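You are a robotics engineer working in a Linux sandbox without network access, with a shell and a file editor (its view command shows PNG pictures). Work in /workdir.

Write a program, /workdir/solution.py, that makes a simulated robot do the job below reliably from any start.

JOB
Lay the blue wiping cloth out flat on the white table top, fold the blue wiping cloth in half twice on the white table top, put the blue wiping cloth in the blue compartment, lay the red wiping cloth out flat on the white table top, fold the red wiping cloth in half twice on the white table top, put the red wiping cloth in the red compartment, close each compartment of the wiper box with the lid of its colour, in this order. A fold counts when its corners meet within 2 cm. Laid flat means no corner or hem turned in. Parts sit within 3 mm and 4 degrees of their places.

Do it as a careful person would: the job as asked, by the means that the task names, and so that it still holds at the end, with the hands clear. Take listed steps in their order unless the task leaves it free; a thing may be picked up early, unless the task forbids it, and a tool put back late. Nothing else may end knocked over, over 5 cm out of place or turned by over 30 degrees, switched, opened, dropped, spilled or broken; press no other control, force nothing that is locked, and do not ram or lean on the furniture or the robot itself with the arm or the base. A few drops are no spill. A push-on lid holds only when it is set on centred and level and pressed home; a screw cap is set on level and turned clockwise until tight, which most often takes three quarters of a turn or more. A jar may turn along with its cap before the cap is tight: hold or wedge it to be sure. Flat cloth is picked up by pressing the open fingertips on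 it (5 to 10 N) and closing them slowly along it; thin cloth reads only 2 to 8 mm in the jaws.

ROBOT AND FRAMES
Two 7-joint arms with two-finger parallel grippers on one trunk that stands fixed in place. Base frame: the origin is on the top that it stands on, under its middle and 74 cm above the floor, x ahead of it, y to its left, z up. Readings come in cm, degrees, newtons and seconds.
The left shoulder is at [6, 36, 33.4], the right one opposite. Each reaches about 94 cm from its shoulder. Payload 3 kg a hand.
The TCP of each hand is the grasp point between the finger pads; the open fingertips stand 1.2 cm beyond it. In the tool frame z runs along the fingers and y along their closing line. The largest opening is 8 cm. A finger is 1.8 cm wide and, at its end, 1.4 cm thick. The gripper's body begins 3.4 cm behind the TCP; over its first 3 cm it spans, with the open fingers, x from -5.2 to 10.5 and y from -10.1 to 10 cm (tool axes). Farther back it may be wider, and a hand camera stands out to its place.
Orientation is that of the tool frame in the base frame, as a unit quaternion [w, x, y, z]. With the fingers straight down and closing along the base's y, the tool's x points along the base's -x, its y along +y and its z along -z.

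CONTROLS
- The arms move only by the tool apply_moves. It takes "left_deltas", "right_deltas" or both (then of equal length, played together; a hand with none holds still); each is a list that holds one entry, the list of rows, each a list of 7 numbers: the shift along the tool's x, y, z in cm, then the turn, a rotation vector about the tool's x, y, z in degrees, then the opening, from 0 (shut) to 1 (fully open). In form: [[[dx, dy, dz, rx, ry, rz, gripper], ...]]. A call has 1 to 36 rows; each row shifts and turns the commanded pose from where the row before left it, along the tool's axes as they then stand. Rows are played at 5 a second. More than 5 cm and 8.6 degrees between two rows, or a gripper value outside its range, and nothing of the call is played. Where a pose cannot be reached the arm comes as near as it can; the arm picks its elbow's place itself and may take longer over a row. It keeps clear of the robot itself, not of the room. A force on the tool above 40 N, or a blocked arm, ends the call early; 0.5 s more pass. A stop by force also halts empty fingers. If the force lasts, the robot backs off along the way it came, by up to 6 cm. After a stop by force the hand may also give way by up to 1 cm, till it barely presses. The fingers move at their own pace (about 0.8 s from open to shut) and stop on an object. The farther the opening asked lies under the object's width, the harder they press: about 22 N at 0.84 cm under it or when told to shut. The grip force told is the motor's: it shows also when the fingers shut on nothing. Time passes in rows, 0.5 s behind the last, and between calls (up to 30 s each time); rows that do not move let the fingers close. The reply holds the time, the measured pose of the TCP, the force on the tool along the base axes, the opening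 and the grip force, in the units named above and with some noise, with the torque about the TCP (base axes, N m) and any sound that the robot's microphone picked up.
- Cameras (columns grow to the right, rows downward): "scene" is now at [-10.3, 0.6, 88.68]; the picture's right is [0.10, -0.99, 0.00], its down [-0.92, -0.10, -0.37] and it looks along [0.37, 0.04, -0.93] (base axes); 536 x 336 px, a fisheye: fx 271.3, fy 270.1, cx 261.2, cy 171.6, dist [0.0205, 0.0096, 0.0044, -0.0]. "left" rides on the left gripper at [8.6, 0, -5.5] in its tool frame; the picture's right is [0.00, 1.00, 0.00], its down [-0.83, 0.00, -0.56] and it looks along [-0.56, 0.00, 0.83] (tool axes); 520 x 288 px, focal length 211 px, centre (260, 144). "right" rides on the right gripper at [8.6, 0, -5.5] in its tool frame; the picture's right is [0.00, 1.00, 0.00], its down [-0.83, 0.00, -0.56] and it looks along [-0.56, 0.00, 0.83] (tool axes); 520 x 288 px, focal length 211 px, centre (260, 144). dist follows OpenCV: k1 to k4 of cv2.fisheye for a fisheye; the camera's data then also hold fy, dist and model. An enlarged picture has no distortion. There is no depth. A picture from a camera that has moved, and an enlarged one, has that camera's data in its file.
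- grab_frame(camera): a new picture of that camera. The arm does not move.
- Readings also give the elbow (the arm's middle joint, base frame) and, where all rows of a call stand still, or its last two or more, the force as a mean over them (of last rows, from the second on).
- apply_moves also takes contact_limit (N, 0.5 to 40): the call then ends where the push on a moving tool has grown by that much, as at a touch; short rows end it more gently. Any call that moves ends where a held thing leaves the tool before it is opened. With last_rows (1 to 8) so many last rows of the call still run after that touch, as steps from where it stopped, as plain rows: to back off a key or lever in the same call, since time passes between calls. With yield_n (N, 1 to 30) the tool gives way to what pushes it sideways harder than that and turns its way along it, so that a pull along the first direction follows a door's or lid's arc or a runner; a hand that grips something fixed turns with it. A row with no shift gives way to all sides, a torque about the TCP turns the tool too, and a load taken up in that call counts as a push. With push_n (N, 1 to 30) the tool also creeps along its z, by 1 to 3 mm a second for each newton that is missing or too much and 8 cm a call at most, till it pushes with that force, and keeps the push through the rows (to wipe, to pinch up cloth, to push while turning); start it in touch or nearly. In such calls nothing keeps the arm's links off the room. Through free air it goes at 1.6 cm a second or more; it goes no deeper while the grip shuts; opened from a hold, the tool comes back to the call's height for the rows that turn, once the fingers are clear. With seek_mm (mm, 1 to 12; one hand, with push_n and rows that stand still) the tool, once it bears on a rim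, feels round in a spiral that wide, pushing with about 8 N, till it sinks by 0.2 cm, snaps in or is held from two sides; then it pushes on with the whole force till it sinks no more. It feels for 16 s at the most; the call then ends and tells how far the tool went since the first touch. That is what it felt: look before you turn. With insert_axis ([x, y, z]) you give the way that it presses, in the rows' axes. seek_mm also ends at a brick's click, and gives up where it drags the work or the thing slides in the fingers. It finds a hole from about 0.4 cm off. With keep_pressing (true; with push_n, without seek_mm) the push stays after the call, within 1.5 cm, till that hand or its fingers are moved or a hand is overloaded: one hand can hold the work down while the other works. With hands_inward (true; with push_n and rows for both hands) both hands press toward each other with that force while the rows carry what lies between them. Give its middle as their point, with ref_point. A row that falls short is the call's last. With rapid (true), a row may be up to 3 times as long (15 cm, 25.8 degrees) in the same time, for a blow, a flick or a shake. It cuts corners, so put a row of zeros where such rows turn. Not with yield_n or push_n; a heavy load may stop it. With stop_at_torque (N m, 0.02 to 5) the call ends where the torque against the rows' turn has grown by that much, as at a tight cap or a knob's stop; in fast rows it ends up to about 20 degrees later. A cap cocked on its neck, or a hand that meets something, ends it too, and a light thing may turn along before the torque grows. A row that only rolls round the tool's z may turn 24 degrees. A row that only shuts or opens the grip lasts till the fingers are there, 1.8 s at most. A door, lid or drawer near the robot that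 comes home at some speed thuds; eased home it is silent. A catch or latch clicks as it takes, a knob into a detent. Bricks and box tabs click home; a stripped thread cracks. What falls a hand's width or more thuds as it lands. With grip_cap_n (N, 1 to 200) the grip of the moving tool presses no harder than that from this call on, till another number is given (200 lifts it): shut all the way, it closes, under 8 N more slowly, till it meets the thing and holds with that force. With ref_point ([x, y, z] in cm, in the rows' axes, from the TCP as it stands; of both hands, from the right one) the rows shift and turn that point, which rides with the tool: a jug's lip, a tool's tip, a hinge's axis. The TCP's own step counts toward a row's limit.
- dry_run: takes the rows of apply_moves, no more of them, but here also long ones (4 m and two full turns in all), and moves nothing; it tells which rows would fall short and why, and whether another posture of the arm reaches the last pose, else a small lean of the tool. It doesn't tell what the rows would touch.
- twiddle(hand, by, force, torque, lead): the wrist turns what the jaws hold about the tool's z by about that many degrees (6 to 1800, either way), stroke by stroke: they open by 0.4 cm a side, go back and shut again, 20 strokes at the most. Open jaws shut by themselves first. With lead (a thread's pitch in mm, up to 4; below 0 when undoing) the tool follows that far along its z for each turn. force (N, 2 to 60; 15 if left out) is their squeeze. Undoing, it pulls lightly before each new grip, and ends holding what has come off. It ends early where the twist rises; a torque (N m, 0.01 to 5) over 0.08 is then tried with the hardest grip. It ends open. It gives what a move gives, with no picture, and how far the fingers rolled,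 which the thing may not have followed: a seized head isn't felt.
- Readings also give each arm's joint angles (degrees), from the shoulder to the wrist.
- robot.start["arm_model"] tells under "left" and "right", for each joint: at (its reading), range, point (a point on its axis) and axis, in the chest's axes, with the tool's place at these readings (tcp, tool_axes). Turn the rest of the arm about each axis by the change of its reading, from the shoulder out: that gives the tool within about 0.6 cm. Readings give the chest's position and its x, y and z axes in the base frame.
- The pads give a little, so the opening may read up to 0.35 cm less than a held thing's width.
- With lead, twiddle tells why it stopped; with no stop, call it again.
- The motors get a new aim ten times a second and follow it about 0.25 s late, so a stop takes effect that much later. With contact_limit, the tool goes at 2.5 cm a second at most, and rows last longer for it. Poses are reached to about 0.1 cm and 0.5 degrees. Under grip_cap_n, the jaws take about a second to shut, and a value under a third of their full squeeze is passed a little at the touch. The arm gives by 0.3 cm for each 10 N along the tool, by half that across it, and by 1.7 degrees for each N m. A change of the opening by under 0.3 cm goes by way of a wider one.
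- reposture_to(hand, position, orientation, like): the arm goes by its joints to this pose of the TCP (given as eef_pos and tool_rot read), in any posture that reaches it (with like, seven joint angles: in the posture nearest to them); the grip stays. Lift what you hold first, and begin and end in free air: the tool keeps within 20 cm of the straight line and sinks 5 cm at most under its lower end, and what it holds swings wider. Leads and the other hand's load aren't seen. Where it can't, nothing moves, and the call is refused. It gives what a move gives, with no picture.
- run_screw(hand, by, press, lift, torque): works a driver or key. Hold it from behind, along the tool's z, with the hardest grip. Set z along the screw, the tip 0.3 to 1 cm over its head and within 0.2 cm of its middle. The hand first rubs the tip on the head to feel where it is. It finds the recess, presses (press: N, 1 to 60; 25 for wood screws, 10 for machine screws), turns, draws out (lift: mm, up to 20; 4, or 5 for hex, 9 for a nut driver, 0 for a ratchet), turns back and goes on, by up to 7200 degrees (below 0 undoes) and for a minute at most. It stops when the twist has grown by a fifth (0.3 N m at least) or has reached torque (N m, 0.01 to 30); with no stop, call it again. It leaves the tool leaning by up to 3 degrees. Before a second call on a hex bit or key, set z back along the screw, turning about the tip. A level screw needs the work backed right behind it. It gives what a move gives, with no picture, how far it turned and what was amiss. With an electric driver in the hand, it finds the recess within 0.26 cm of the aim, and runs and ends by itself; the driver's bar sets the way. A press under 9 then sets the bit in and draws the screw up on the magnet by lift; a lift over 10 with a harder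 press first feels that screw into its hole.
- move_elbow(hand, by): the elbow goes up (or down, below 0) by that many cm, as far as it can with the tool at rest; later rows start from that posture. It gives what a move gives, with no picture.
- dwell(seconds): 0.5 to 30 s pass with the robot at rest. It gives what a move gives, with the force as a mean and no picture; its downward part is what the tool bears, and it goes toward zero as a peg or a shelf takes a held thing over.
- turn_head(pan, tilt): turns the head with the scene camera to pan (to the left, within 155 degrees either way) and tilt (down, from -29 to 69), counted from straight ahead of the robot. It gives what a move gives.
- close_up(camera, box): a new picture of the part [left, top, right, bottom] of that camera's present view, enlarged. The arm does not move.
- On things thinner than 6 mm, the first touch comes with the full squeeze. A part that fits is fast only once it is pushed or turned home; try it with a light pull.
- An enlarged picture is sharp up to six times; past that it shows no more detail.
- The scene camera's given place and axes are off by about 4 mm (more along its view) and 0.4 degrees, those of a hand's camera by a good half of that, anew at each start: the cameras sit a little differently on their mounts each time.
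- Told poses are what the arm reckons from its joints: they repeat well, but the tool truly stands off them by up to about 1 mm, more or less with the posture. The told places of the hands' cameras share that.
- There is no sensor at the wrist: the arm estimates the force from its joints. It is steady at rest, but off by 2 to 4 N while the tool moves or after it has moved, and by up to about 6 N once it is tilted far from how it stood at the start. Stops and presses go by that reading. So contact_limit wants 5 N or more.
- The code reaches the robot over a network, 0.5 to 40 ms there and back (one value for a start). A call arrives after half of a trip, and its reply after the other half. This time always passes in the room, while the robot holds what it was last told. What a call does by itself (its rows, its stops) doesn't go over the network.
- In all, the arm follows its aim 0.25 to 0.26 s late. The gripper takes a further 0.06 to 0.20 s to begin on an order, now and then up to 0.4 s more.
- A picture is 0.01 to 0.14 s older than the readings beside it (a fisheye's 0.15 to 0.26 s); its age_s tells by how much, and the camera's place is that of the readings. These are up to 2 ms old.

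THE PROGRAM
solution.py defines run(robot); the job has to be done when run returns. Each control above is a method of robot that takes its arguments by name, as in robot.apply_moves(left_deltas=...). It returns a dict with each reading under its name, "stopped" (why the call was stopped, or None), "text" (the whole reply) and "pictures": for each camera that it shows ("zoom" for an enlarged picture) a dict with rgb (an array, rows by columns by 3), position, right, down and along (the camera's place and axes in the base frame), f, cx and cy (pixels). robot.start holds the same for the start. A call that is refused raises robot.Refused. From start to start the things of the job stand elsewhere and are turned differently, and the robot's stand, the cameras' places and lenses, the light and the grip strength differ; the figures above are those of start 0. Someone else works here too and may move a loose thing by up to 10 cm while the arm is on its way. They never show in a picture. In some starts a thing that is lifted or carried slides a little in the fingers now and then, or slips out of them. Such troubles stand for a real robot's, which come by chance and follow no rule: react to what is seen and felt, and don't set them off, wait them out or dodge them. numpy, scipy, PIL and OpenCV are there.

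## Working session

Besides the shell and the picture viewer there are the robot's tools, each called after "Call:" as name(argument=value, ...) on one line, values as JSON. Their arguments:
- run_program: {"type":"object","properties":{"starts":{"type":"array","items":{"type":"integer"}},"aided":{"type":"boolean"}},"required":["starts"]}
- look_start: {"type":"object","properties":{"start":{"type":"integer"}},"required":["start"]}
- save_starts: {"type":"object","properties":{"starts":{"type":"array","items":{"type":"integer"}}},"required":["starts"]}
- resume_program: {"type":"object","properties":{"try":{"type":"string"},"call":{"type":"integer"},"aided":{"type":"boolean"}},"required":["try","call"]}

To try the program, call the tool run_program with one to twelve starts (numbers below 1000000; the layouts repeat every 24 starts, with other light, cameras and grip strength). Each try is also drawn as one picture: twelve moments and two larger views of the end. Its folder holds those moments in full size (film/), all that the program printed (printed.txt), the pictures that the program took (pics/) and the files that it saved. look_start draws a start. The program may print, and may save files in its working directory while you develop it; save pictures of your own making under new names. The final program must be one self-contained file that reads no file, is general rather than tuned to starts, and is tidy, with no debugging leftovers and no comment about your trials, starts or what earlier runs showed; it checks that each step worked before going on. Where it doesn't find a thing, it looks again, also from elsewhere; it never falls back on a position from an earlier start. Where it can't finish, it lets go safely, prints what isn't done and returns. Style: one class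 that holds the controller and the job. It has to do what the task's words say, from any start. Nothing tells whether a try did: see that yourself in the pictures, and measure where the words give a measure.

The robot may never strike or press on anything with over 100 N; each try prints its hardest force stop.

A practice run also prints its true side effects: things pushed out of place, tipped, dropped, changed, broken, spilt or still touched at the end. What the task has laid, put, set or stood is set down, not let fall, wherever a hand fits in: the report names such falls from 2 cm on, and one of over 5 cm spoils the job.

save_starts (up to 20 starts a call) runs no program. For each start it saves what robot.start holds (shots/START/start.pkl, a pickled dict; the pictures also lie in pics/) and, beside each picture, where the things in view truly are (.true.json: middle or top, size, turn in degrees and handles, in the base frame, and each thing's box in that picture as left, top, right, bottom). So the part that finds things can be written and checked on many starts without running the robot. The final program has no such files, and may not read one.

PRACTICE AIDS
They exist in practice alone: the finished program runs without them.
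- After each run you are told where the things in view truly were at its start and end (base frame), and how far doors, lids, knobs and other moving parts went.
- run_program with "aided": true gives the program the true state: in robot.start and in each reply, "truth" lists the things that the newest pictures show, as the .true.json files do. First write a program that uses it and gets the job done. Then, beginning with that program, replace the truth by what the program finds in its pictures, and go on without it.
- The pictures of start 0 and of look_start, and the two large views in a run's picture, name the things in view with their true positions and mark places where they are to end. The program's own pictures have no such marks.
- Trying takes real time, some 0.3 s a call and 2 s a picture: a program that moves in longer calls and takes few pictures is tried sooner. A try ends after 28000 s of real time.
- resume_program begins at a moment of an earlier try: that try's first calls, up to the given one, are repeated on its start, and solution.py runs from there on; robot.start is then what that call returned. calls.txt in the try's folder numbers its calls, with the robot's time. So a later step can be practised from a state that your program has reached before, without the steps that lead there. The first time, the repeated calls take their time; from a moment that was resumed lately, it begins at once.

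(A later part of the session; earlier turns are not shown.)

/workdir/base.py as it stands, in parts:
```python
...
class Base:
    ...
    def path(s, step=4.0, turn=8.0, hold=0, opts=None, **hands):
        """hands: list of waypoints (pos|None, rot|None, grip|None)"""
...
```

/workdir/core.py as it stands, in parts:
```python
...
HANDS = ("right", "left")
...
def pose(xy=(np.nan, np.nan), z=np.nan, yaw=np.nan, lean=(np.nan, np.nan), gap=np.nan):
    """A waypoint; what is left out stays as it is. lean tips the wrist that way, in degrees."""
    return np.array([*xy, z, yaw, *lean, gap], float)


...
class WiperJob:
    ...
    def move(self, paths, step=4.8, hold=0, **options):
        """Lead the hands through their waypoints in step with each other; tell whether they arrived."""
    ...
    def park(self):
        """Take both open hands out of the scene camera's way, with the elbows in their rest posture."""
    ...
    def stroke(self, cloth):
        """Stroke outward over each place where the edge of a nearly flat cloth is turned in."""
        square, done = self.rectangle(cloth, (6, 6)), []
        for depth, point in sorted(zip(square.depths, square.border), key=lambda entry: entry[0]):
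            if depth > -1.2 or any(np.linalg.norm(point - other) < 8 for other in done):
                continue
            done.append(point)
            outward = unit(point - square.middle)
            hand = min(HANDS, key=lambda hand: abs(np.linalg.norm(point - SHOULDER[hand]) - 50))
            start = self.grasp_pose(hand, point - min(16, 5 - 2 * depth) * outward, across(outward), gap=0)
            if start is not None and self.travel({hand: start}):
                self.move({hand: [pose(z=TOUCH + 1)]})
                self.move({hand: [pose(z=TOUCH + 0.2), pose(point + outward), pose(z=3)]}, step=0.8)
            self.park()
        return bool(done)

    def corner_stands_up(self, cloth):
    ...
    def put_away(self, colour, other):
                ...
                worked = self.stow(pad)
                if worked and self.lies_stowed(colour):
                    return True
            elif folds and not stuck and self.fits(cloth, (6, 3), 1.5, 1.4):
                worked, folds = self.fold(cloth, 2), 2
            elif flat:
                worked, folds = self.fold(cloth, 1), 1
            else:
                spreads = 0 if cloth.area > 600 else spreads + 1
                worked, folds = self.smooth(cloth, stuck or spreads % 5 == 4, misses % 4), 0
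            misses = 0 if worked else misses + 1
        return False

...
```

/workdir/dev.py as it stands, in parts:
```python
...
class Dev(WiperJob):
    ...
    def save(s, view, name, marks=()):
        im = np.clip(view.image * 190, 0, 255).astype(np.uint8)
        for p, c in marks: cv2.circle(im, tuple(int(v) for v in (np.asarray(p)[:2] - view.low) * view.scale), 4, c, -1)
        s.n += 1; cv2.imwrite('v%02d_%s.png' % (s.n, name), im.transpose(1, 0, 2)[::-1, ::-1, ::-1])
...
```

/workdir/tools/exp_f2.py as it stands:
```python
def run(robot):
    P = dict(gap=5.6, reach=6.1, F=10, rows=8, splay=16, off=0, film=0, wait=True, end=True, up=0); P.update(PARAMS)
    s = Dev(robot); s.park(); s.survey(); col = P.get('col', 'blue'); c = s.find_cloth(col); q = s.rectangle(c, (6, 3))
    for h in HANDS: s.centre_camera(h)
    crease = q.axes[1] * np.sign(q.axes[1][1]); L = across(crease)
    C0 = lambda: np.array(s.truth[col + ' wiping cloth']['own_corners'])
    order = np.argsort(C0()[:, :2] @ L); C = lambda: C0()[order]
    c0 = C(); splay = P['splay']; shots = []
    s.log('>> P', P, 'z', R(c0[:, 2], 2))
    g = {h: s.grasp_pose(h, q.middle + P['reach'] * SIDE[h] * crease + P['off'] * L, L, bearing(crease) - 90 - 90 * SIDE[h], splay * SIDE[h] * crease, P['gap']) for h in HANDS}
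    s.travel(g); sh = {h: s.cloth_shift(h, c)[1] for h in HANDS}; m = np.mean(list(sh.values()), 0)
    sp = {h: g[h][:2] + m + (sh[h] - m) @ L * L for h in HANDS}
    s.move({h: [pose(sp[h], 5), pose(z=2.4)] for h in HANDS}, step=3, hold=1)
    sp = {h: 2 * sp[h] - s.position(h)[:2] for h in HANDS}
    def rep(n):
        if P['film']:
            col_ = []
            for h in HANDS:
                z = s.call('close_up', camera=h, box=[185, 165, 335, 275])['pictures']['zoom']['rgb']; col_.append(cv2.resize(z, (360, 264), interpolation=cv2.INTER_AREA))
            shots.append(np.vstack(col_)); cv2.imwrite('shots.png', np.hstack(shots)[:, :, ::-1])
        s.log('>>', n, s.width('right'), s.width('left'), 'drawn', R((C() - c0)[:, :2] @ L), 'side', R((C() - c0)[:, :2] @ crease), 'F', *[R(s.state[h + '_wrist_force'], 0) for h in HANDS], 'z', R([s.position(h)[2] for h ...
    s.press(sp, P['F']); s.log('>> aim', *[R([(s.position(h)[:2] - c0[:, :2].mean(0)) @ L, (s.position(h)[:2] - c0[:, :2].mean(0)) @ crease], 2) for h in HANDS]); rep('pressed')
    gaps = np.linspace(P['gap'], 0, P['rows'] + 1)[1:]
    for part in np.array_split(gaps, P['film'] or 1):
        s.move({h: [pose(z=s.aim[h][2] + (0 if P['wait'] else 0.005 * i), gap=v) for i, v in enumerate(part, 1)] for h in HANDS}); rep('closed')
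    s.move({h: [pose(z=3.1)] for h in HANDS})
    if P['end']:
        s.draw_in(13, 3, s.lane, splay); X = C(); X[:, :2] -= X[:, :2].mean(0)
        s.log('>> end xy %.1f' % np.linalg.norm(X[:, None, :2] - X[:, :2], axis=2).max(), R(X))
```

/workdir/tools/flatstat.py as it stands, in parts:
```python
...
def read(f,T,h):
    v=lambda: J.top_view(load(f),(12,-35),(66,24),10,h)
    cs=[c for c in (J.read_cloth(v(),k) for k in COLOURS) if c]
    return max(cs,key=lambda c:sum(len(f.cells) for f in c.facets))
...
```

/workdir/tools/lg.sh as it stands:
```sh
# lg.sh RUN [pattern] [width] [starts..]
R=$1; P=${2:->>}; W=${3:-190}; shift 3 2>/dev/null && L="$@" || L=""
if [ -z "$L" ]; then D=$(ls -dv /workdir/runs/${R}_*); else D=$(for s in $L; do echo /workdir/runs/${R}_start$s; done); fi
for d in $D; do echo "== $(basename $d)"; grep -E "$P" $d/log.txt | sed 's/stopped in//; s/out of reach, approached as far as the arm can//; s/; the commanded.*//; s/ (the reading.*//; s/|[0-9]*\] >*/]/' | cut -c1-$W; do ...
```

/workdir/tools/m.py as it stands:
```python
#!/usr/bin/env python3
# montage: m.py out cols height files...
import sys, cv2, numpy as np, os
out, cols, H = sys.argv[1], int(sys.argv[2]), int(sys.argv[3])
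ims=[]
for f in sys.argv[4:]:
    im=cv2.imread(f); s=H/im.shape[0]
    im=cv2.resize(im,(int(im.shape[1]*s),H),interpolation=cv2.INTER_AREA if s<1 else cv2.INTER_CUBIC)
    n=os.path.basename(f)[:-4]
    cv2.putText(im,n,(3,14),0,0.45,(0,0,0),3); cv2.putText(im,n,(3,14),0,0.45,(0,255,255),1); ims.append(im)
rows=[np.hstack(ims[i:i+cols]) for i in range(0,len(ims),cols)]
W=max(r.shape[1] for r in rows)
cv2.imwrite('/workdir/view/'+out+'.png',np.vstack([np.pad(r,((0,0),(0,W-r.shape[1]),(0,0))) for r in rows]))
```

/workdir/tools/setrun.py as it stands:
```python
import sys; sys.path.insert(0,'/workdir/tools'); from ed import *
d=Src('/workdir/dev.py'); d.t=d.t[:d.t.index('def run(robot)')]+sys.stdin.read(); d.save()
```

```bash
cd /workdir && awk '/^\[9 /{on=1} /^\[22 /{on=0} on' runs/045_start3/log.txt | grep -E "app|hang" | cut -c1-130; python3 tools/m.py a 4 400 runs/045_start3/v0[1235]*.png
```

```text
[10 212|19] app r [36.53,-6.88,2.54] F [-0.0,-1.0,1.0] w 5.4 q [44,25,1,157,3,-17,0]
[10 212|19] app l [45.59,1.29,2.05] F [1.0,-1.0,2.0] w 5.4 q [10,36,27,127,-1,25,-105]
[11 213|23] app r [36.57,-6.91,1.68] F [0.0,-0.0,1.0] w 5.4 q [44,27,1,156,3,-18,0]
[11 213|23] app l [45.77,1.25,1.64] F [-1.0,0.0,12.0] w 5.4 q [10,36,26,127,-1,24,-105]
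[12 214|27] app r [36.62,-6.86,1.6] F [-2.0,-1.0,12.0] w 5.37 q [44,27,1,156,3,-19,-0]
[12 214|27] app l [45.77,1.25,1.64] F [-0.0,0.0,12.0] w 5.4 q [10,36,26,127,-1,24,-105]
[13 223|66] app r [36.63,-6.78,1.62] F [1.0,0.0,7.0] w 0.84 q [44,27,1,156,3,-19,0]
[13 223|66] app l [45.88,1.16,1.64] F [0.0,-1.0,10.0] w 0.42 q [10,37,27,127,-1,24,-106]
[14 224|70] app r [36.52,-6.91,3.25] F [-1.0,-0.0,-0.0] w 0.81 q [44,23,1,157,3,-17,-0]
[14 224|70] app l [45.7,1.26,2.73] F [-0.0,-1.0,0.0] w 0.3 q [9,35,28,128,-0,25,-106]
[15 228|85] app r [65.91,-9.87,16.44] F [-0.0,0.0,1.0] w 0.81 q [-21,35,44,115,-24,27,-55]
[15 228|85] app l [65.83,2.2,16.23] F [0.0,-1.0,-1.0] w 0.3 q [13,31,16,109,3,26,-66]
[15 228|85] > hang 0.81 0.3 [[69.0,-7.0,-3.5],[68.2,2.6,2.3],[67.3,3.4,2.8],[67.5,-7.8,-3.4]]
[16 231|101] app r [44.88,-9.86,3.06] F [-0.0,-0.0,1.0] w 0.66 q [43,31,-15,150,-24,-28,-35]
[16 231|101] app l [44.9,2.28,2.72] F [1.0,-1.0,1.0] w 0.3 q [43,33,0,144,5,-22,-53]
[17 233|106] app r [38.94,-9.77,2.87] F [-0.0,-0.0,0.0] w 3.24 q [-8,30,28,150,-49,-2,-24]
[17 233|106] app l [38.89,2.23,2.33] F [0.0,-1.0,-1.0] w 3.18 q [14,30,25,146,-6,-3,-49]
[18 235|109] app r [52.87,-9.73,11.01] F [-0.0,0.0,-0.0] w 3.24 q [-36,37,58,133,-37,26,-42]
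[18 235|109] app l [52.8,2.11,10.69] F [-0.0,-2.0,1.0] w 3.18 q [1,28,32,128,-2,21,-59]
[19 240|116] app r [52.86,-44.04,16.98] F [0.0,-1.0,-0.0] w 4.05 q [-90,20,79,140,-31,40,-78]
[19 240|116] app l [46.94,61.97,16.99] F [-1.0,-3.0,1.0] w 3.99 q [-47,5,14,140,-2,35,-120]
```

View /workdir/view/a.png

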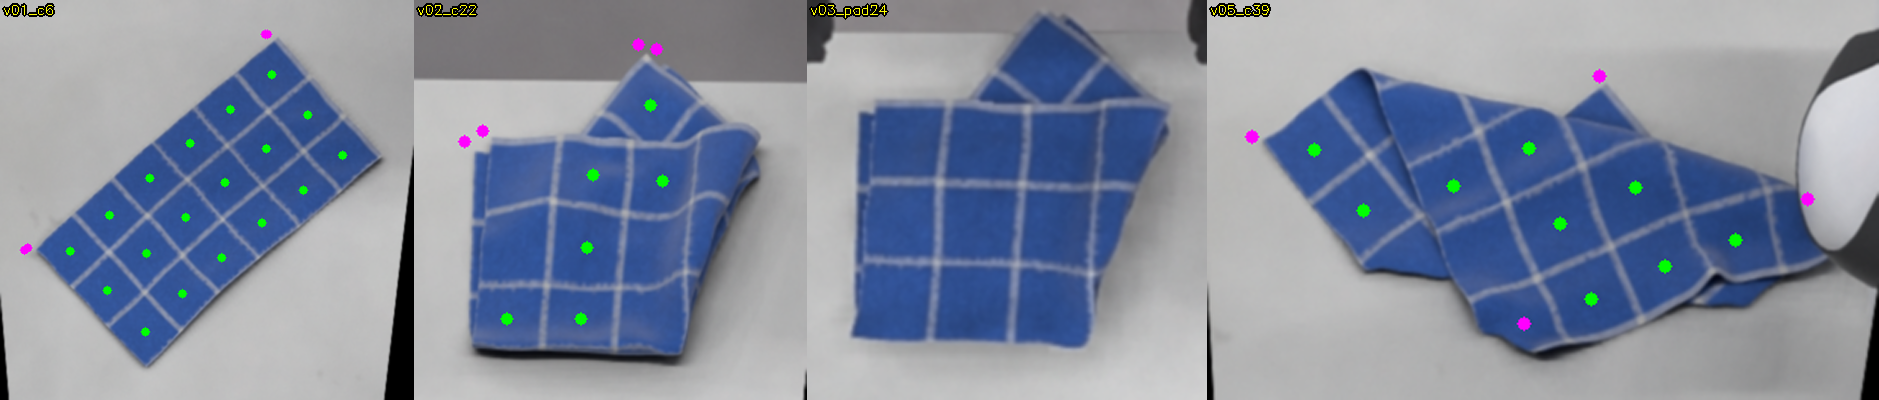

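```bash
cd /workdir && python3 - <<'EOF'
import sys; sys.path.insert(0,'/workdir/tools'); from ed import *
s=Src()
s.rep('''                spreads = 0 if cloth.area > 600 else spreads + 1
''','''                self.park()
                spreads = 0 if cloth.area > 600 else spreads + 1
''')
s.save()
t=open('/workdir/tools/exp_f2.py').read()
t=t.replace("""    s.move({h: [pose(z=3.1)] for h in HANDS})
""","""    s.move({h: [pose(z=3.1)] for h in HANDS}); rep('lifted')
""").replace("(360, 264)","(300, 220)")
open('/workdir/tools/exp_f2.py','w').write(t)
EOF
sed "s/PARAMS/dict(gap=7.2,rows=12,film=4)/" tools/exp_f2.py | python3 tools/setrun.py
```

```text
(no output)
```

Call:
resume_program(try="040_start3", call=97, aided=true)

```text
start 3: the program ran to its end; ended at 239 s after 33 calls; force stops 0; side effects: none; picture: runs/046_start3/film.png
truly, at the start (base frame, cm): blue wiping cloth middle [48.5, -15.3, 1.8], its own corners [[47.1, -16.9, 0.1], [41.3, -9.3, 3.0], [44.9, -18.1, 5.2], [58.4, -21.1, 0.1]], 25% lying open; white table top top [19.5, 11.0, 0.0], turned 90.0 degrees; blue compartment top [48.3, 39.0, 0.4], turned 90.0 degrees; red wiping cloth middle [22.5, -16.7, 1.5], its own corners [[23.2, -27.4, 0.1], [26.2, -18.1, 0.1], [31.3, -6.5, 0.1], [14.7, -11.4, 0.1]], 32% lying open; red compartment top [28.7, 39.0, 0.4], turned 90.0 degrees; blue lid middle [14.7, 65.6, 1.8], turned 129.0 degrees; red lid middle [48.7, 61.6, 1.8], turned 94.0 degrees
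truly, at the end (base frame, cm): blue wiping cloth middle [50.1, -3.8, 0.4], its own corners [[59.5, 0.5, 0.3], [56.7, 3.1, 1.0], [56.2, 3.8, 0.1], [56.3, 3.6, 0.2]], 28% lying open; white table top top [19.5, 11.0, 0.0], turned 90.0 degrees; blue compartment top [48.3, 39.0, 0.4], turned 90.0 degrees; red wiping cloth middle [47.6, -47.1, 2.2], its own corners [[45.8, -52.2, 0.1], [52.6, -44.9, 0.1], [56.3, -51.2, 0.5], [48.3, -45.9, 0.2]], 19% lying open; red compartment top [28.7, 39.0, 0.4], turned 90.0 degrees; blue lid middle [14.7, 65.6, 1.8], turned 129.0 degrees; red lid middle [48.7, 61.6, 1.8], turned 94.0 degrees; wiper box middle [38.5, 39.0, 2.5], turned 90.0 degrees
```

```bash
cd /workdir; bash tools/lg.sh 046 ">>" 220
```

```text
== 046_start3
[4 206] see v01 area 409 [18] (6, 3) lack 1.0 exc 0.6 open 0.51 top 0.8 pair 0.4 all 29.8 [[55.9,-9.6,0.5],[55.9,-9.4,0.7],[36.1,12.7,0.5],[36.3,12.4,0.4]]
[6 206] P {'gap': 7.2, 'reach': 6.1, 'F': 10, 'rows': 12, 'splay': 16, 'off': 0, 'film': 4, 'wait': True, 'end': True, 'up': 0} z [0.5,0.7,0.4,0.5]
[12 214] aim [-0.05,-12.92] [-0.1,-0.65]
[14 214] pressed 7.17 7.2 drawn [-0.1,-0.1,-0.2,-0.2] side [0.0,0.0,0.2,0.2] F [-1.0,-1.0,11.0] [-0.0,-0.0,13.0] z [1.58,1.64]
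[17 216] closed 5.4 5.34 drawn [0.7,0.6,-1.2,-1.3] side [0.1,0.0,0.4,0.4] F [0.0,0.0,6.0] [1.0,-1.0,10.0] z [1.58,1.65]
[20 219] closed 3.6 3.63 drawn [1.6,1.6,-2.2,-2.2] side [0.1,0.0,0.5,0.5] F [1.0,-1.0,6.0] [1.0,0.0,10.0] z [1.58,1.65]
[23 221] closed 1.77 1.8 drawn [1.9,2.3,-2.9,-3.0] side [-0.5,-0.1,0.4,0.4] F [-0.0,0.0,7.0] [1.0,-1.0,9.0] z [1.58,1.65]
[26 228] closed 0.75 0.39 drawn [2.0,3.0,-3.5,-3.7] side [-0.6,0.1,0.6,0.6] F [2.0,0.0,6.0] [0.0,0.0,9.0] z [1.59,1.64]
[29 228] lifted 0.75 0.36 drawn [2.0,3.0,-3.2,-3.4] side [-0.9,-0.1,0.6,0.6] F [-1.0,0.0,0.0] [1.0,0.0,0.0] z [3.19,2.76]
[33 239] end xy 4.7 [[2.3,-2.2,0.3],[-0.5,0.4,1.0],[-0.9,0.8,0.2],[-1.0,1.0,0.1]]
```

View /workdir/runs/046_start3/shots.png

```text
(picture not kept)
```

```bash
cd /workdir; for s in 4 0 7; do awk '/>> fold2/{on=1} on&&/> (drawn|hang)|>> (see|pinch)/{print} on&&/>> see/{on=0}' runs/040_start$s/log.txt | cut -c1-200; done; for r in 032 033 034 037 038 039; do echo == $r; sed -n '/^def run(robot):/,$p' runs/${r}_start7/solution.py | grep -o "gap=[0-9.]*" | tr '\n' ' '; grep ">>" runs/${r}_start7/log.txt | tail -n +2 | cut -c1-170; done
```

```text
[234 477|1577] >> pinch True r [37,-6,45] w0.29 l [46,3,-135] w0.23
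[234 477|1577] > drawn [-15.0,-14.5,14.9,14.4] [7.7,7.6,7.5,7.5] [-13.2,-12.8,13.5,13.0] [7.8,7.7,7.3,7.3]
[235 480|1596] > hang 0.28 0.23 [[68.2,3.1,1.6],[68.8,-1.8,-1.2],[66.3,-1.0,-2.0],[66.0,3.1,1.7]]
[241 494|1633] >> see v17 area 223 [8] (3, 3) lack 1.3 exc 2.3 open 0.29 top 3.1 pair 1.0 all 6.7 [[58.1,4.7,0.1],[61.9,-0.7,0.8],[62.2,-0.6,0.2],[58.3,3.7,0.1]]
[127 253|762] >> pinch True r [37,-4,45] w1.05 l [45,5,-135] w0.43
[127 253|762] > drawn [-15.0,14.3,14.6,-14.7] [7.2,7.1,7.1,6.8] [-13.7,11.4,11.4,-13.2] [6.9,7.6,7.8,6.5]
[128 256|780] > hang 0.4 0.37 [[67.1,3.2,-0.4],[66.2,5.0,2.7],[65.1,5.2,3.3],[66.8,3.8,1.9]]
[135 271|823] >> see v11 area 226 [9] (3, 3) lack 1.2 exc 1.6 open 0.29 top 1.7 pair 1.8 all 5.2 [[59.5,3.5,0.1],[56.0,5.8,0.2],[55.1,6.2,0.1],[57.8,4.0,0.1]]
[109 223|726] >> pinch True r [36,-5,45] w0.27 l [45,4,-135] w0.38
[109 223|726] > drawn [14.9,-14.7,-15.1,14.3] [7.6,7.1,7.0,7.9] [13.3,-11.5,-12.8,12.8] [7.4,7.8,7.4,7.6]
[110 226|744] > hang 0.23 0.38 [[64.8,3.7,2.0],[67.1,6.3,3.8],[67.0,5.0,1.5],[66.9,4.6,1.8]]
[117 241|788] >> see v08 area 215 [5] open 0.27 top 2.1 pair 1.6 all 2.2 [[56.5,5.7,0.1],[55.4,6.8,0.5],[57.3,6.0,0.2],[57.1,5.5,0.2]]
[284 590|1876] >> pinch True r [37,-5,46] w0.68 l [45,4,-134] w0.34
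[284 590|1876] > drawn [15.4,14.8,-14.4,-14.1] [6.9,6.9,6.7,6.8] [13.7,13.1,-11.5,-11.3] [6.4,6.4,6.9,7.0]
[285 593|1895] > hang 0.68 0.34 [[67.5,2.8,0.3],[66.0,4.0,2.3],[68.4,4.5,3.7],[66.8,3.9,3.4]]
[292 608|1942] >> see v22 area 222 [6] open 0.28 top 1.8 pair 2.2 all 3.1 [[58.5,3.6,1.1],[56.8,4.6,0.1],[55.7,4.8,1.7],[55.9,4.5,0.4]]
== 032
gap=6 gap= [14 150|37] >> closed 2.93 2.93 drawn [1.5,-1.6,-1.5,1.6] side [-0.2,0.0,0.1,-0.2]
[18 162|88] >> closed 0.34 0.68 drawn [3.2,-2.4,-2.6,3.4] side [-0.8,0.2,0.2,-0.6]
[23 167|117] >> hang 0.34 0.38 [[32.8,-8.0,3.2],[32.0,-6.1,2.9],[30.3,-8.8,5.5],[34.5,-9.1,5.2]]
[25 171|140] >> laid 0.34 0.38 [[41.7,-8.7,0.1],[40.5,-6.5,0.4],[42.5,-8.9,0.6],[43.3,-9.5,0.1]]
[30 179|156] >> see v05 area 228 [6] open 0.27 top 2.0 pair 2.6 all 4.1 [[41.8,-8.7,0.1],[40.5,-6.5,0.4],[42.6,-8.8,0.6],[43.3,-9.5,0.1]]
== 033
gap=5 gap= [12 151|48] >> closed 0.42 0.34 drawn [1.9,-1.6,-1.6,1.9] side [0.1,0.9,1.0,0.2]
[20 158|86] >> hang 0.42 0.3 [[32.5,-8.3,3.2],[32.0,-6.2,3.1],[30.8,-7.1,3.6],[34.2,-8.1,4.0]]
[21 161|105] >> laid 0.42 0.3 [[41.4,-8.6,0.3],[40.7,-6.8,0.4],[40.8,-7.3,0.5],[42.4,-8.8,0.1]]
[25 168|120] >> see v07 area 222 [8] (3, 3) lack 1.0 exc 1.3 open 0.28 top 2.0 pair 1.0 all 2.7 [[41.4,-8.6,0.3],[41.2,-6.3,0.5],[41.6,-6.7,0.7],[42.4,-8.7,0.1]]
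== 034
gap=5 gap= [12 151|41] >> closed 0.3 0.84 drawn [1.7,-1.7,-1.7,1.7] side [-0.0,0.3,0.4,0.1]
[20 158|73] >> hang 0.3 0.8 [[32.6,-8.5,3.6],[32.1,-7.4,3.3],[31.0,-7.7,4.0],[35.3,-8.4,4.6]]
[21 162|91] >> laid 0.3 0.84 [[41.8,-8.8,0.1],[40.7,-7.5,0.1],[40.9,-7.6,0.6],[44.1,-7.1,0.1]]
[25 168|106] >> see v07 area 221 [9] (3, 3) lack 0.3 exc 0.7 open 0.27 top 1.9 pair 2.8 all 3.4 [[41.9,-8.8,0.1],[40.7,-7.5,0.1],[41.0,-7.6,0.6],[44.1,-7.1,0.1]]
== 037
gap=4 gap= [10 146|24] >> aim [0.09,1.67,7.5] [0.19,1.59,8.9]
[11 150|43] >> closed 0.23 0.19 drawn [1.4,-1.7,-1.9,1.7] side [-0.0,0.0,0.1,-0.0]
[12 153|63] >> hang 0.23 0.19 [[64.3,9.0,-5.3],[56.9,4.7,0.1],[65.6,-8.8,1.4],[67.7,-8.4,1.7]]
[13 157|85] >> laid 0.23 0.19 [[64.6,12.2,-0.9],[64.7,9.0,-1.1],[59.0,-9.1,0.1],[59.0,-8.3,0.7]]
[19 169|104] >> see v02 area 288 [8, 1] (3, 3) lack 1.2 exc 4.9 open 0.37 top 2.3 pair 3.2 all 22.1 [[64.6,12.2,-1.0],[64.7,9.0,-1.2],[59.0,-9.1,0.1],[59.0,-8.3,0.7]]
== 038
gap=4 gap=5.2 gap= [11 147|29] >> aim [0.06,1.66,10.1] [0.22,1.58,10.1]
[12 155|69] >> closed 0.61 0.34 drawn [2.1,-2.0,-2.0,2.1] side [-0.1,0.6,0.8,0.1]
[13 159|91] >> hang 0.57 0.34 [[65.7,-8.5,1.2],[65.2,-6.4,1.0],[64.1,-7.3,1.4],[68.0,-8.4,2.3]]
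[14 163|114] >> laid 0.38 0.34 [[59.2,-8.2,0.4],[59.1,-6.5,0.3],[58.5,-7.1,0.1],[58.8,-8.2,1.2]]
[20 174|136] >> see v02 area 211 [8] (3, 3) lack 0.8 exc 1.4 open 0.27 top 1.9 pair 0.9 all 2.0 [[59.1,-8.3,0.4],[58.9,-6.5,0.3],[58.3,-7.2,0.1],[58.6,-8.3,1.2]]
== 039
[6 138|7] >> see v01 area 426 [18] (6, 3) lack 0.7 exc 0.3 open 0.51 top 1.2 pair 0.4 all 29.7 [[48.3,-16.2,0.5],[25.7,3.1,0.1],[25.6,2.9,0.2],[47.9,-16.2,0.7]]
[15 154|55] >> pinch True r [53,-2,139] w0.19 l [37,11,-41] w0.23
[21 171|121] >> see v02 area 403 [16] (6, 3) lack 1.3 exc 1.3 open 0.51 top 1.7 pair 6.5 all 30.3 [[43.2,-12.9,0.1],[38.5,15.9,1.1],[33.3,15.7,0.1],[37.9,-9.1,0.1]]
[21 171|121] >> fold2 4.8
[28 181|143] >> STOP stopped in row 1 (right hand): the force on the tool passed its limit at 40 N (the reading
[29 183|151] >> STOP stopped in row 2 (right hand): the force on the tool passed its limit at 40 N (the reading
[30 184|155] >> STOP stopped in row 2 (right hand): the force on the tool passed its limit at 40 N (the reading
[31 185|160] >> STOP stopped in row 2 (right hand): the force on the tool passed its limit at 40 N (the reading
[32 186|162] >> STOP stopped in row 1 (right hand): the force on the tool passed its limit at 40 N (the reading
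[35 189|173] >> pinch False r [27,-0,9] w0.30 l [39,2,-171] w0.00
[40 197|186] >> see v03 area 383 [6, 5] (3, 3) lack 2.3 exc 6.5 open 0.47 top 3.2 pair 6.4 all 30.3 [[40.2,-14.0,0.1],[35.0,15.0,1.0],[29.0,14.2,0.1],[35.9,-9.2,0.1]]
[46 208|213] >> pinch True r [35,-10,138] w0.23
[50 218|251] >> see v04 area 271 [5] open 0.38 top 4.5 pair 8.5 all 23.1 [[45.9,-31.7,4.5],[52.1,-11.0,0.1],[48.9,-9.0,1.3],[45.4,-24.4,0.1]]
[57 230|302] >> pinch True l [46,-7,-60] w0.23
[63 243|366] >> see v05 area 248 [1, 1] open 0.32 top 4.5 pair 8.8 all 28.9 [[60.9,-14.7,1.0],[47.8,8.9,0.1],[45.2,9.6,1.3],[53.0,-10.9,0.4]]
[69 258|410] >> pinch True r [56,-11,128] w0.61
[73 268|463] >> see v06 area 208 [1] open 0.28 top 5.0 pair 7.7 all 28.9 [[44.6,-32.4,2.5],[41.8,-6.2,0.3],[44.8,-3.5,1.6],[45.2,-25.0,0.3]]
[80 280|520] >> pinch True l [51,-7,-145] w0.23
[87 295|578] >> see v07 area 263 [1, 1] open 0.34 top 4.0 pair 8.0 all 30.4 [[60.9,-15.6,0.1],[43.5,6.7,0.3],[46.2,11.0,1.6],[55.1,-10.1,0.5]]
```

```bash
cd /workdir && wc -l core.py dev.py && sed -n 1,330p core.py
```

```text
  961 core.py
  127 dev.py
 1088 total
"""Flatten, fold and stow two wiping cloths, then close the wiper box with its two lids."""
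import re
from itertools import chain, product
from types import SimpleNamespace

import cv2
import numpy as np
from scipy.spatial.transform import Rotation

HANDS = ("right", "left")
COLOURS = ("blue", "red")
SIDE = {"right": -1, "left": 1}
SHOULDER = {"right": np.array([6.0, -36.0]), "left": np.array([6.0, 36.0])}
PARK = {"right": (53, -44), "left": (47, 62)}
REST_POSTURE = [-15, 10, 0, 135, 0, 35, -105]
AHEAD, LEFT = np.eye(2)
WAYS = np.array([(1, 0), (0, 1), (-1, 0), (0, -1)])
CLOTH, CELL = 30.0, 5.0         # side of a cloth and of one square of its check, cm
OPENING, RIM, PITCH = 18.4, 5.0, 19.6       # a compartment: inner side, wall height, distance to the other one
LID, LID_TOP, SEATED = 19.0, 0.95, 5.25     # a lid: side, height of its plate on the table and on the box
TOUCH = 1.4                     # height of the TCP when the fingertips meet one layer of cloth
GIVE = 0.03                     # how far an arm gives along its tool, cm for each newton
EMPTY = 0.08                    # shut jaws that read less than this hold nothing
# The way of the TCP that trails a hanging cloth out on the table: distance before the end, and height.
TRAIL = ((46.5, 39), (39, 35.8), (30, 29), (19.5, 20.5), (11.2, 12.7), (5.5, 6), (3, 2.7), (0, 2.7))
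# The way of the TCP that lays a folded cloth into a compartment: distance past its middle, and height.
STOW_LAY = ((-25, 5), (-18, 5), (-11.5, 10.5), (-7, 10.5), (-1.5, 8.5), (5.4, 5.5), (4.3, 2.9))


def unit(vector):
    return np.asarray(vector, float) / (np.linalg.norm(vector) + 1e-9)


def across(vector):
    return np.array([-vector[1], vector[0]])


def bearing(vector):
    return np.degrees(np.arctan2(vector[1], vector[0]))


def heading(degrees):
    return np.array([np.cos(np.radians(degrees)), np.sin(np.radians(degrees))])


def nearest_turn(angle, to, period):
    return (angle - to + period / 2) % period - period / 2 + to


def disc(size):
    return cv2.getStructuringElement(cv2.MORPH_ELLIPSE, (int(size) | 1, int(size) | 1))


def pose(xy=(np.nan, np.nan), z=np.nan, yaw=np.nan, lean=(np.nan, np.nan), gap=np.nan):
    """A waypoint; what is left out stays as it is. lean tips the wrist that way, in degrees."""
    return np.array([*xy, z, yaw, *lean, gap], float)


def attitude(waypoint):
    """The tool's orientation at a waypoint: fingers down, turned by yaw, then leant."""
    return (Rotation.from_rotvec([-waypoint[5], waypoint[4], 0], degrees=True)
            * Rotation.from_euler("z", waypoint[3], degrees=True) * Rotation.from_quat([0, 1, 0, 0]))


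class WiperJob:
    """The controller of the robot and the job that it does."""

    def __init__(self, robot):
        self.robot = robot
        self.state = dict(robot.start)
        self.aim = {hand: pose(yaw=0, gap=8) for hand in HANDS}
        for hand in HANDS:
            self.adopt_pose(hand)
        self.scene = None                   # the newest picture of the scene camera
        self.scene_shift = np.zeros(2)      # error of the scene camera on the table, from the hand cameras
        self.hand_errors = {hand: np.zeros(3) for hand in HANDS}    # of each hand's camera, along its own axes
        self.seats = {}                     # where each compartment was last seen
        self.lids, self.lid_rests = {}, {}  # where each lid was last set down, and where it lay at first
        self.table_end = None               # x of the far edge of the table
        self.held_edge = np.zeros(2)        # the way that the edge last held points, as the cloth was laid down
        self.chance = np.random.default_rng(0)      # varies the choice among pinches that are about as good

    @property
    def box_side(self):
        """y of the box wall that faces the cloths."""
        return min(seat.middle[1] for seat in self.seats.values()) - PITCH / 2

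    @property
    def lane(self):
        """y of the middle of the place where cloths are worked."""
        return self.box_side - 31

    # ------------------------------------------------------------------ motion

    def call(self, control, **arguments):
        reply = getattr(self.robot, control)(**arguments)
        self.state.update(reply)
        return reply

    def position(self, hand):
        return np.array(self.state[hand + "_eef_pos"], float)

    def width(self, hand):
        return self.state[hand + "_gripper_width"]

    def adopt_pose(self, hand):
        """Take the measured pose as the one that the next rows start from."""
        turn = Rotation.from_quat(np.roll(self.state[hand + "_tool_rot"], -1))
        up = turn.apply([0, 0, -1])
        lean = unit(up[:2]) * np.degrees(np.arccos(min(1.0, up[2])))
        upright = Rotation.from_rotvec([lean[1], -lean[0], 0], degrees=True) * turn
        yaw = nearest_turn(bearing(upright.apply([-1, 0, 0])), self.aim[hand][3], 360)
        place = self.position(hand)
        self.aim[hand] = pose(place[:2], place[2], yaw, lean, self.aim[hand][6])

    def move(self, paths, step=4.8, hold=0, **options):
        """Lead the hands through their waypoints in step with each other; tell whether they arrived."""
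        tracks = {hand: [self.aim[hand]] for hand in paths}
        for index in range(max(map(len, paths.values()))):
            goals, count = {}, 1
            for hand, path in paths.items():
                last, goal = tracks[hand][-1], path[min(index, len(path) - 1)]
                goals[hand] = np.where(np.isnan(goal), last, goal)
                change = goals[hand] - last
                count = max(count, np.linalg.norm(change[:3]) / step, np.linalg.norm(change[3:6]) / 7.5,
                            -change[6] / (2.5 * step))
            for hand, track in tracks.items():
                track.extend(np.linspace(track[-1], goals[hand], int(np.ceil(count)) + 1)[1:])
        tracks = {hand: np.array(track + track[-1:] * hold) for hand, track in tracks.items()}
        while True:
            done, stopped = self.play({hand: track[:37] for hand, track in tracks.items()}, options)
            tracks = {hand: track[done:] for hand, track in tracks.items()}
            if stopped and not ("left the tool" in stopped and self.holding(paths)):
                return False
            if all(len(track) == 1 for track in tracks.values()):
                return True
            if stopped:         # only a spare pleat has slid out of the jaws
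                return self.move({hand: track[1:] for hand, track in tracks.items()}, step, **options)

    def play(self, tracks, options):
        """Play one call's worth of poses; give the number of rows done, and the reason if they ended short."""
        rows = {hand + "_deltas": [[[*attitude(a).inv().apply(b[:3] - a[:3]).tolist(),
                                     *(attitude(a).inv() * attitude(b)).as_rotvec(degrees=True).tolist(),
                                     float(np.clip(b[6] / 8, 0, 1))] for a, b in zip(track, track[1:])]]
                for hand, track in tracks.items()}
        stopped = self.call("apply_moves", **rows, **options)["stopped"]
        last_row = re.search(r"row (\d+)", stopped or "")
        done = min(int(last_row[1]) if last_row else 36, *(len(track) - 1 for track in tracks.values()))
        short = [hand for hand, track in tracks.items() if np.linalg.norm(track[-1, :3] - self.position(hand)) > 1.5]
        for hand, track in tracks.items():
            self.aim[hand] = track[done]
            if stopped or hand in short:
                self.adopt_pose(hand)
        return done, stopped or ("fell short" if short else None)

    @staticmethod
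    def easy_lean(hand, xy):
        """Near its own shoulder an arm reaches the table only with the wrist leant outward."""
        outward = xy - SHOULDER[hand]
        return unit(outward) * np.clip(2.5 * (33 - np.linalg.norm(outward)), 0, 38)

    def arc(self, hand, goal, clear):
        """Waypoints that lift a hand to a clear height and swing it round its shoulder to the goal."""
        start = self.aim[hand].copy()
        start[2] = max(start[2], clear)
        goal = np.where(np.isnan(goal), start, goal)
        first, last = start[:2] - SHOULDER[hand], goal[:2] - SHOULDER[hand]
        shares = np.linspace(0, 1, 2 + int(abs(bearing(last) - bearing(first)) // 25))
        path = [start + share * (goal - start) for share in shares]
        for share, point in zip(shares, path):
            reach = np.interp(share, [0, 1], [np.linalg.norm(first), np.linalg.norm(last)])
            point[:2] = SHOULDER[hand] + reach * heading(np.interp(share, [0, 1], [bearing(first), bearing(last)]))
        return path

    def travel(self, goals, clear=10):
        return self.move({hand: self.arc(hand, goal, clear) for hand, goal in goals.items()})

    def park(self):
        """Take both open hands out of the scene camera's way, with the elbows in their rest posture."""
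        self.let_go()
        goals = {hand: pose(PARK[hand], 17, -90 * SIDE[hand], (0, 0), 4) for hand in HANDS}
        away = {hand: goal for hand, goal in goals.items() if np.abs(self.aim[hand] - goal).max() > 1}
        if away:
            self.travel(away)
        for hand, goal in goals.items():
            astray = np.linalg.norm(self.position(hand) - goal[:3]) > 2
            if astray or abs(self.state[hand + "_joint angles"][2]) > 20:
                try:
                    self.call("reposture_to", hand=hand, position=goal[:3].tolist(),
                              orientation=np.roll(attitude(goal).as_quat(), 1).tolist(), like=REST_POSTURE)
                    self.aim[hand] = goal
                    self.adopt_pose(hand)
                except self.robot.Refused:
                    self.travel({hand: goal}, clear=20)

    # ------------------------------------------------------------------ pictures

    @staticmethod
    def project(camera, points):
        rays = np.asarray(points, float) - camera["position"]
        x, y, z = rays @ camera["right"], rays @ camera["down"], rays @ camera["along"]
        if camera.get("model") == "fisheye":
            radius = np.hypot(x, y) + 1e-9
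            angle = np.arctan2(radius, z)
            scale = angle * np.polyval([*camera["dist"][::-1], 1], angle ** 2) / radius
        else:
            scale = 1 / np.maximum(z, 1e-3)
        return np.stack([camera["cx"] + camera["f"] * x * scale,
                         camera["cy"] + camera.get("fy", camera["f"]) * y * scale], -1)

    def picture(self, name):
        camera = dict(self.call("grab_frame", camera=name)["pictures"][name])
        axes = [camera[key] for key in ("right", "down", "along")]
        camera["position"] = camera["position"] + self.hand_errors.get(name, np.zeros(3)) @ axes
        return camera

    def centre_camera(self, hand):
        """The two fingers mirror each other: where their axis lies in the picture tells how far aside the camera sits."""
        camera = self.picture(hand)
        column, row = self.project(camera, self.position(hand))
        band = camera["rgb"][int(row) - 12:int(row) + 25].astype(np.float32).mean(2)
        edges = np.abs(cv2.Sobel(np.log(band + 10), -1, 1, 0))
        match = cv2.matchTemplate(edges[:, 110:-110], cv2.flip(edges[:, 140:-140], 1), cv2.TM_CCOEFF_NORMED)
        axis = (edges.shape[1] - 1 + match.argmax() - 30) / 2
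        depth = (self.position(hand) - camera["position"]) @ camera["along"]
        self.hand_errors[hand][0] += (column - axis) * depth / camera["f"]

    def top_view(self, camera, low, high, scale, height=0.2, shift=(0, 0)):
        """The picture drawn onto a level plane; columns run along x and rows along y, scale a cm."""
        x, y = np.meshgrid(*(np.arange(low[k], high[k], 1 / scale) - shift[k] for k in (0, 1)))
        pixels = self.project(camera, np.stack([x, y, np.full_like(x, height)], -1)).astype(np.float32)
        image = cv2.remap(np.ascontiguousarray(camera["rgb"]), pixels, None, cv2.INTER_LINEAR)
        image = cv2.GaussianBlur(image.astype(np.float32), (0, 0), 0.07 * scale)
        bright = image.max(2)
        table = (bright - image.min(2) < 0.25 * bright) & (bright > 30)
        white = np.median(image[table & (bright >= np.median(bright[table]))], 0) if table.any() else 160
        return SimpleNamespace(image=image / white, low=np.asarray(low, float), scale=scale, height=height)

    @staticmethod
    def tint(view, colour):
        """How blue or how red each pixel is, whatever its brightness."""
        red, green, blue = np.moveaxis(view.image, 2, 0)
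        strong, weak = (blue, red) if colour == "blue" else (red, np.maximum(green, blue))
        return (strong - weak) / (strong + weak + 0.1)

    def painted(self, view, colour, least):
        """Where a view has at least that much of the colour, with lettering and thin lines closed over."""
        mask = (self.tint(view, colour) > least).astype(np.uint8)
        mask = cv2.morphologyEx(mask, cv2.MORPH_CLOSE, disc(1.1 * view.scale))
        return cv2.morphologyEx(mask, cv2.MORPH_OPEN, disc(1.5 * view.scale))

    @staticmethod
    def sample(view, layer, points):
        """A layer of a view at these points of the table; zero outside of the view."""
        x, y = np.moveaxis(np.round((points - view.low) * view.scale).astype(int), -1, 0)
        inside = (x >= 0) & (y >= 0) & (x < layer.shape[1]) & (y < layer.shape[0])
        return layer[y * inside, x * inside] * inside

    @staticmethod
    def outlines(view, mask, least):
        """The outlines, in cm, of the patches of a mask that cover at least that area; largest first."""
        contours = cv2.findContours(mask.astype(np.uint8), cv2.RETR_LIST, cv2.CHAIN_APPROX_NONE)[0]
        outlines = [(contour[:, 0] / view.scale + view.low).astype(np.float32) for contour in contours]
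        return sorted((line for line in outlines if cv2.contourArea(line) >= least), key=cv2.contourArea, reverse=True)

    def survey(self):
        """Take a scene picture; find the box and the far edge of the table in it, which bound the work place."""
        self.scene = self.picture("scene")
        view = self.top_view(self.scene, (5, 10), (70, 80), 3, 0.4, self.scene_shift)
        blues, reds = ([np.percentile(line, 90, axis=0) - OPENING / 2 + 0.2
                        for line in self.outlines(view, self.painted(view, colour, 0.3), 120)] for colour in COLOURS)
        pairs = [pair for pair in product(blues, reds) if np.linalg.norm(pair[0] - pair[1] - PITCH * AHEAD) < 5]
        if not pairs:
            return False
        if not self.seats or all(np.linalg.norm(self.seats[colour].middle - middle) > 2.5
                                 for colour, middle in zip(COLOURS, pairs[0])):
            self.seats = {colour: SimpleNamespace(middle=middle, angle=0.0) for colour, middle in zip(COLOURS, pairs[0])}
        if self.table_end is None:
            view = self.top_view(self.scene, (50, self.lane - 20), (75, self.lane + 25), 4, height=0)
            bright = np.median(view.image.mean(2), 0)
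            self.table_end = 50 + (np.argmax(bright[:-4] - bright[4:]) + 2) / 4
        return True

    # ------------------------------------------------------------------ seeing cloth

    def mark_cloth(self, view, colour):
        """Add to a view where the cloth is, and where it is without the white lines of its check."""
        tint = self.tint(view, colour)
        view.mask = cv2.morphologyEx((tint > 0.2).astype(np.uint8), cv2.MORPH_CLOSE, disc(1.1 * view.scale))
        plain = (tint > 0.2) & (tint > 0.72 * cv2.morphologyEx(tint, cv2.MORPH_CLOSE, disc(1.3 * view.scale)))
        view.plain = cv2.morphologyEx(plain.astype(np.uint8), cv2.MORPH_OPEN, disc(0.7 * view.scale))
        return view

    def rough_outline(self, colour):
        view = self.top_view(self.scene, (5, -60), (self.table_end + 5, self.box_side - 0.5), 3, shift=self.scene_shift)
        outlines = self.outlines(view, self.mark_cloth(view, colour).mask, 40)
        return outlines[0] if outlines else None

    def find_cloth(self, colour):
        """A sharp top view of the cloth with its outline and its flat facets, or None."""
        for pan in (None, -35, 25, 0):
            if pan is not None:
                self.call("turn_head", pan=pan, tilt=58)
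            self.survey()
            outline = self.rough_outline(colour)
            if outline is None:
                continue
            low, high = outline.min(0) - 4, outline.max(0) + 4
            pixels = self.project(self.scene, np.c_[outline - self.scene_shift, np.zeros(len(outline))])
            size = np.array(self.scene["rgb"].shape[1::-1])
            half = min(np.ptp(pixels, axis=0).max() / 2 + 10, size[1] / 2)
            middle = np.clip((pixels.min(0) + pixels.max(0)) / 2, half, size - half)
            box = [int(value) for value in (*(middle - half), *(middle + half))]
            zoom = self.call("close_up", camera="scene", box=box)["pictures"]["zoom"]
            height = np.interp(cv2.contourArea(outline), [230, 430, 800], [1.0, 0.5, 0.2])
            cloth = self.read_cloth(self.top_view(zoom, low, high, 10, height, self.scene_shift), colour)
            if cloth:
                return cloth
        return None

    def read_cloth(self, view, colour):
        outlines = self.outlines(view, self.mark_cloth(view, colour).mask, 40)
        if not outlines:
            return None
        moments = cv2.moments(outlines[0])
        view.colour, view.outline, view.area = colour, outlines[0], moments["m00"]
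        view.middle = np.array([moments["m10"], moments["m01"]]) / moments["m00"]
        view.facets = self.facets(view)
        return view
```

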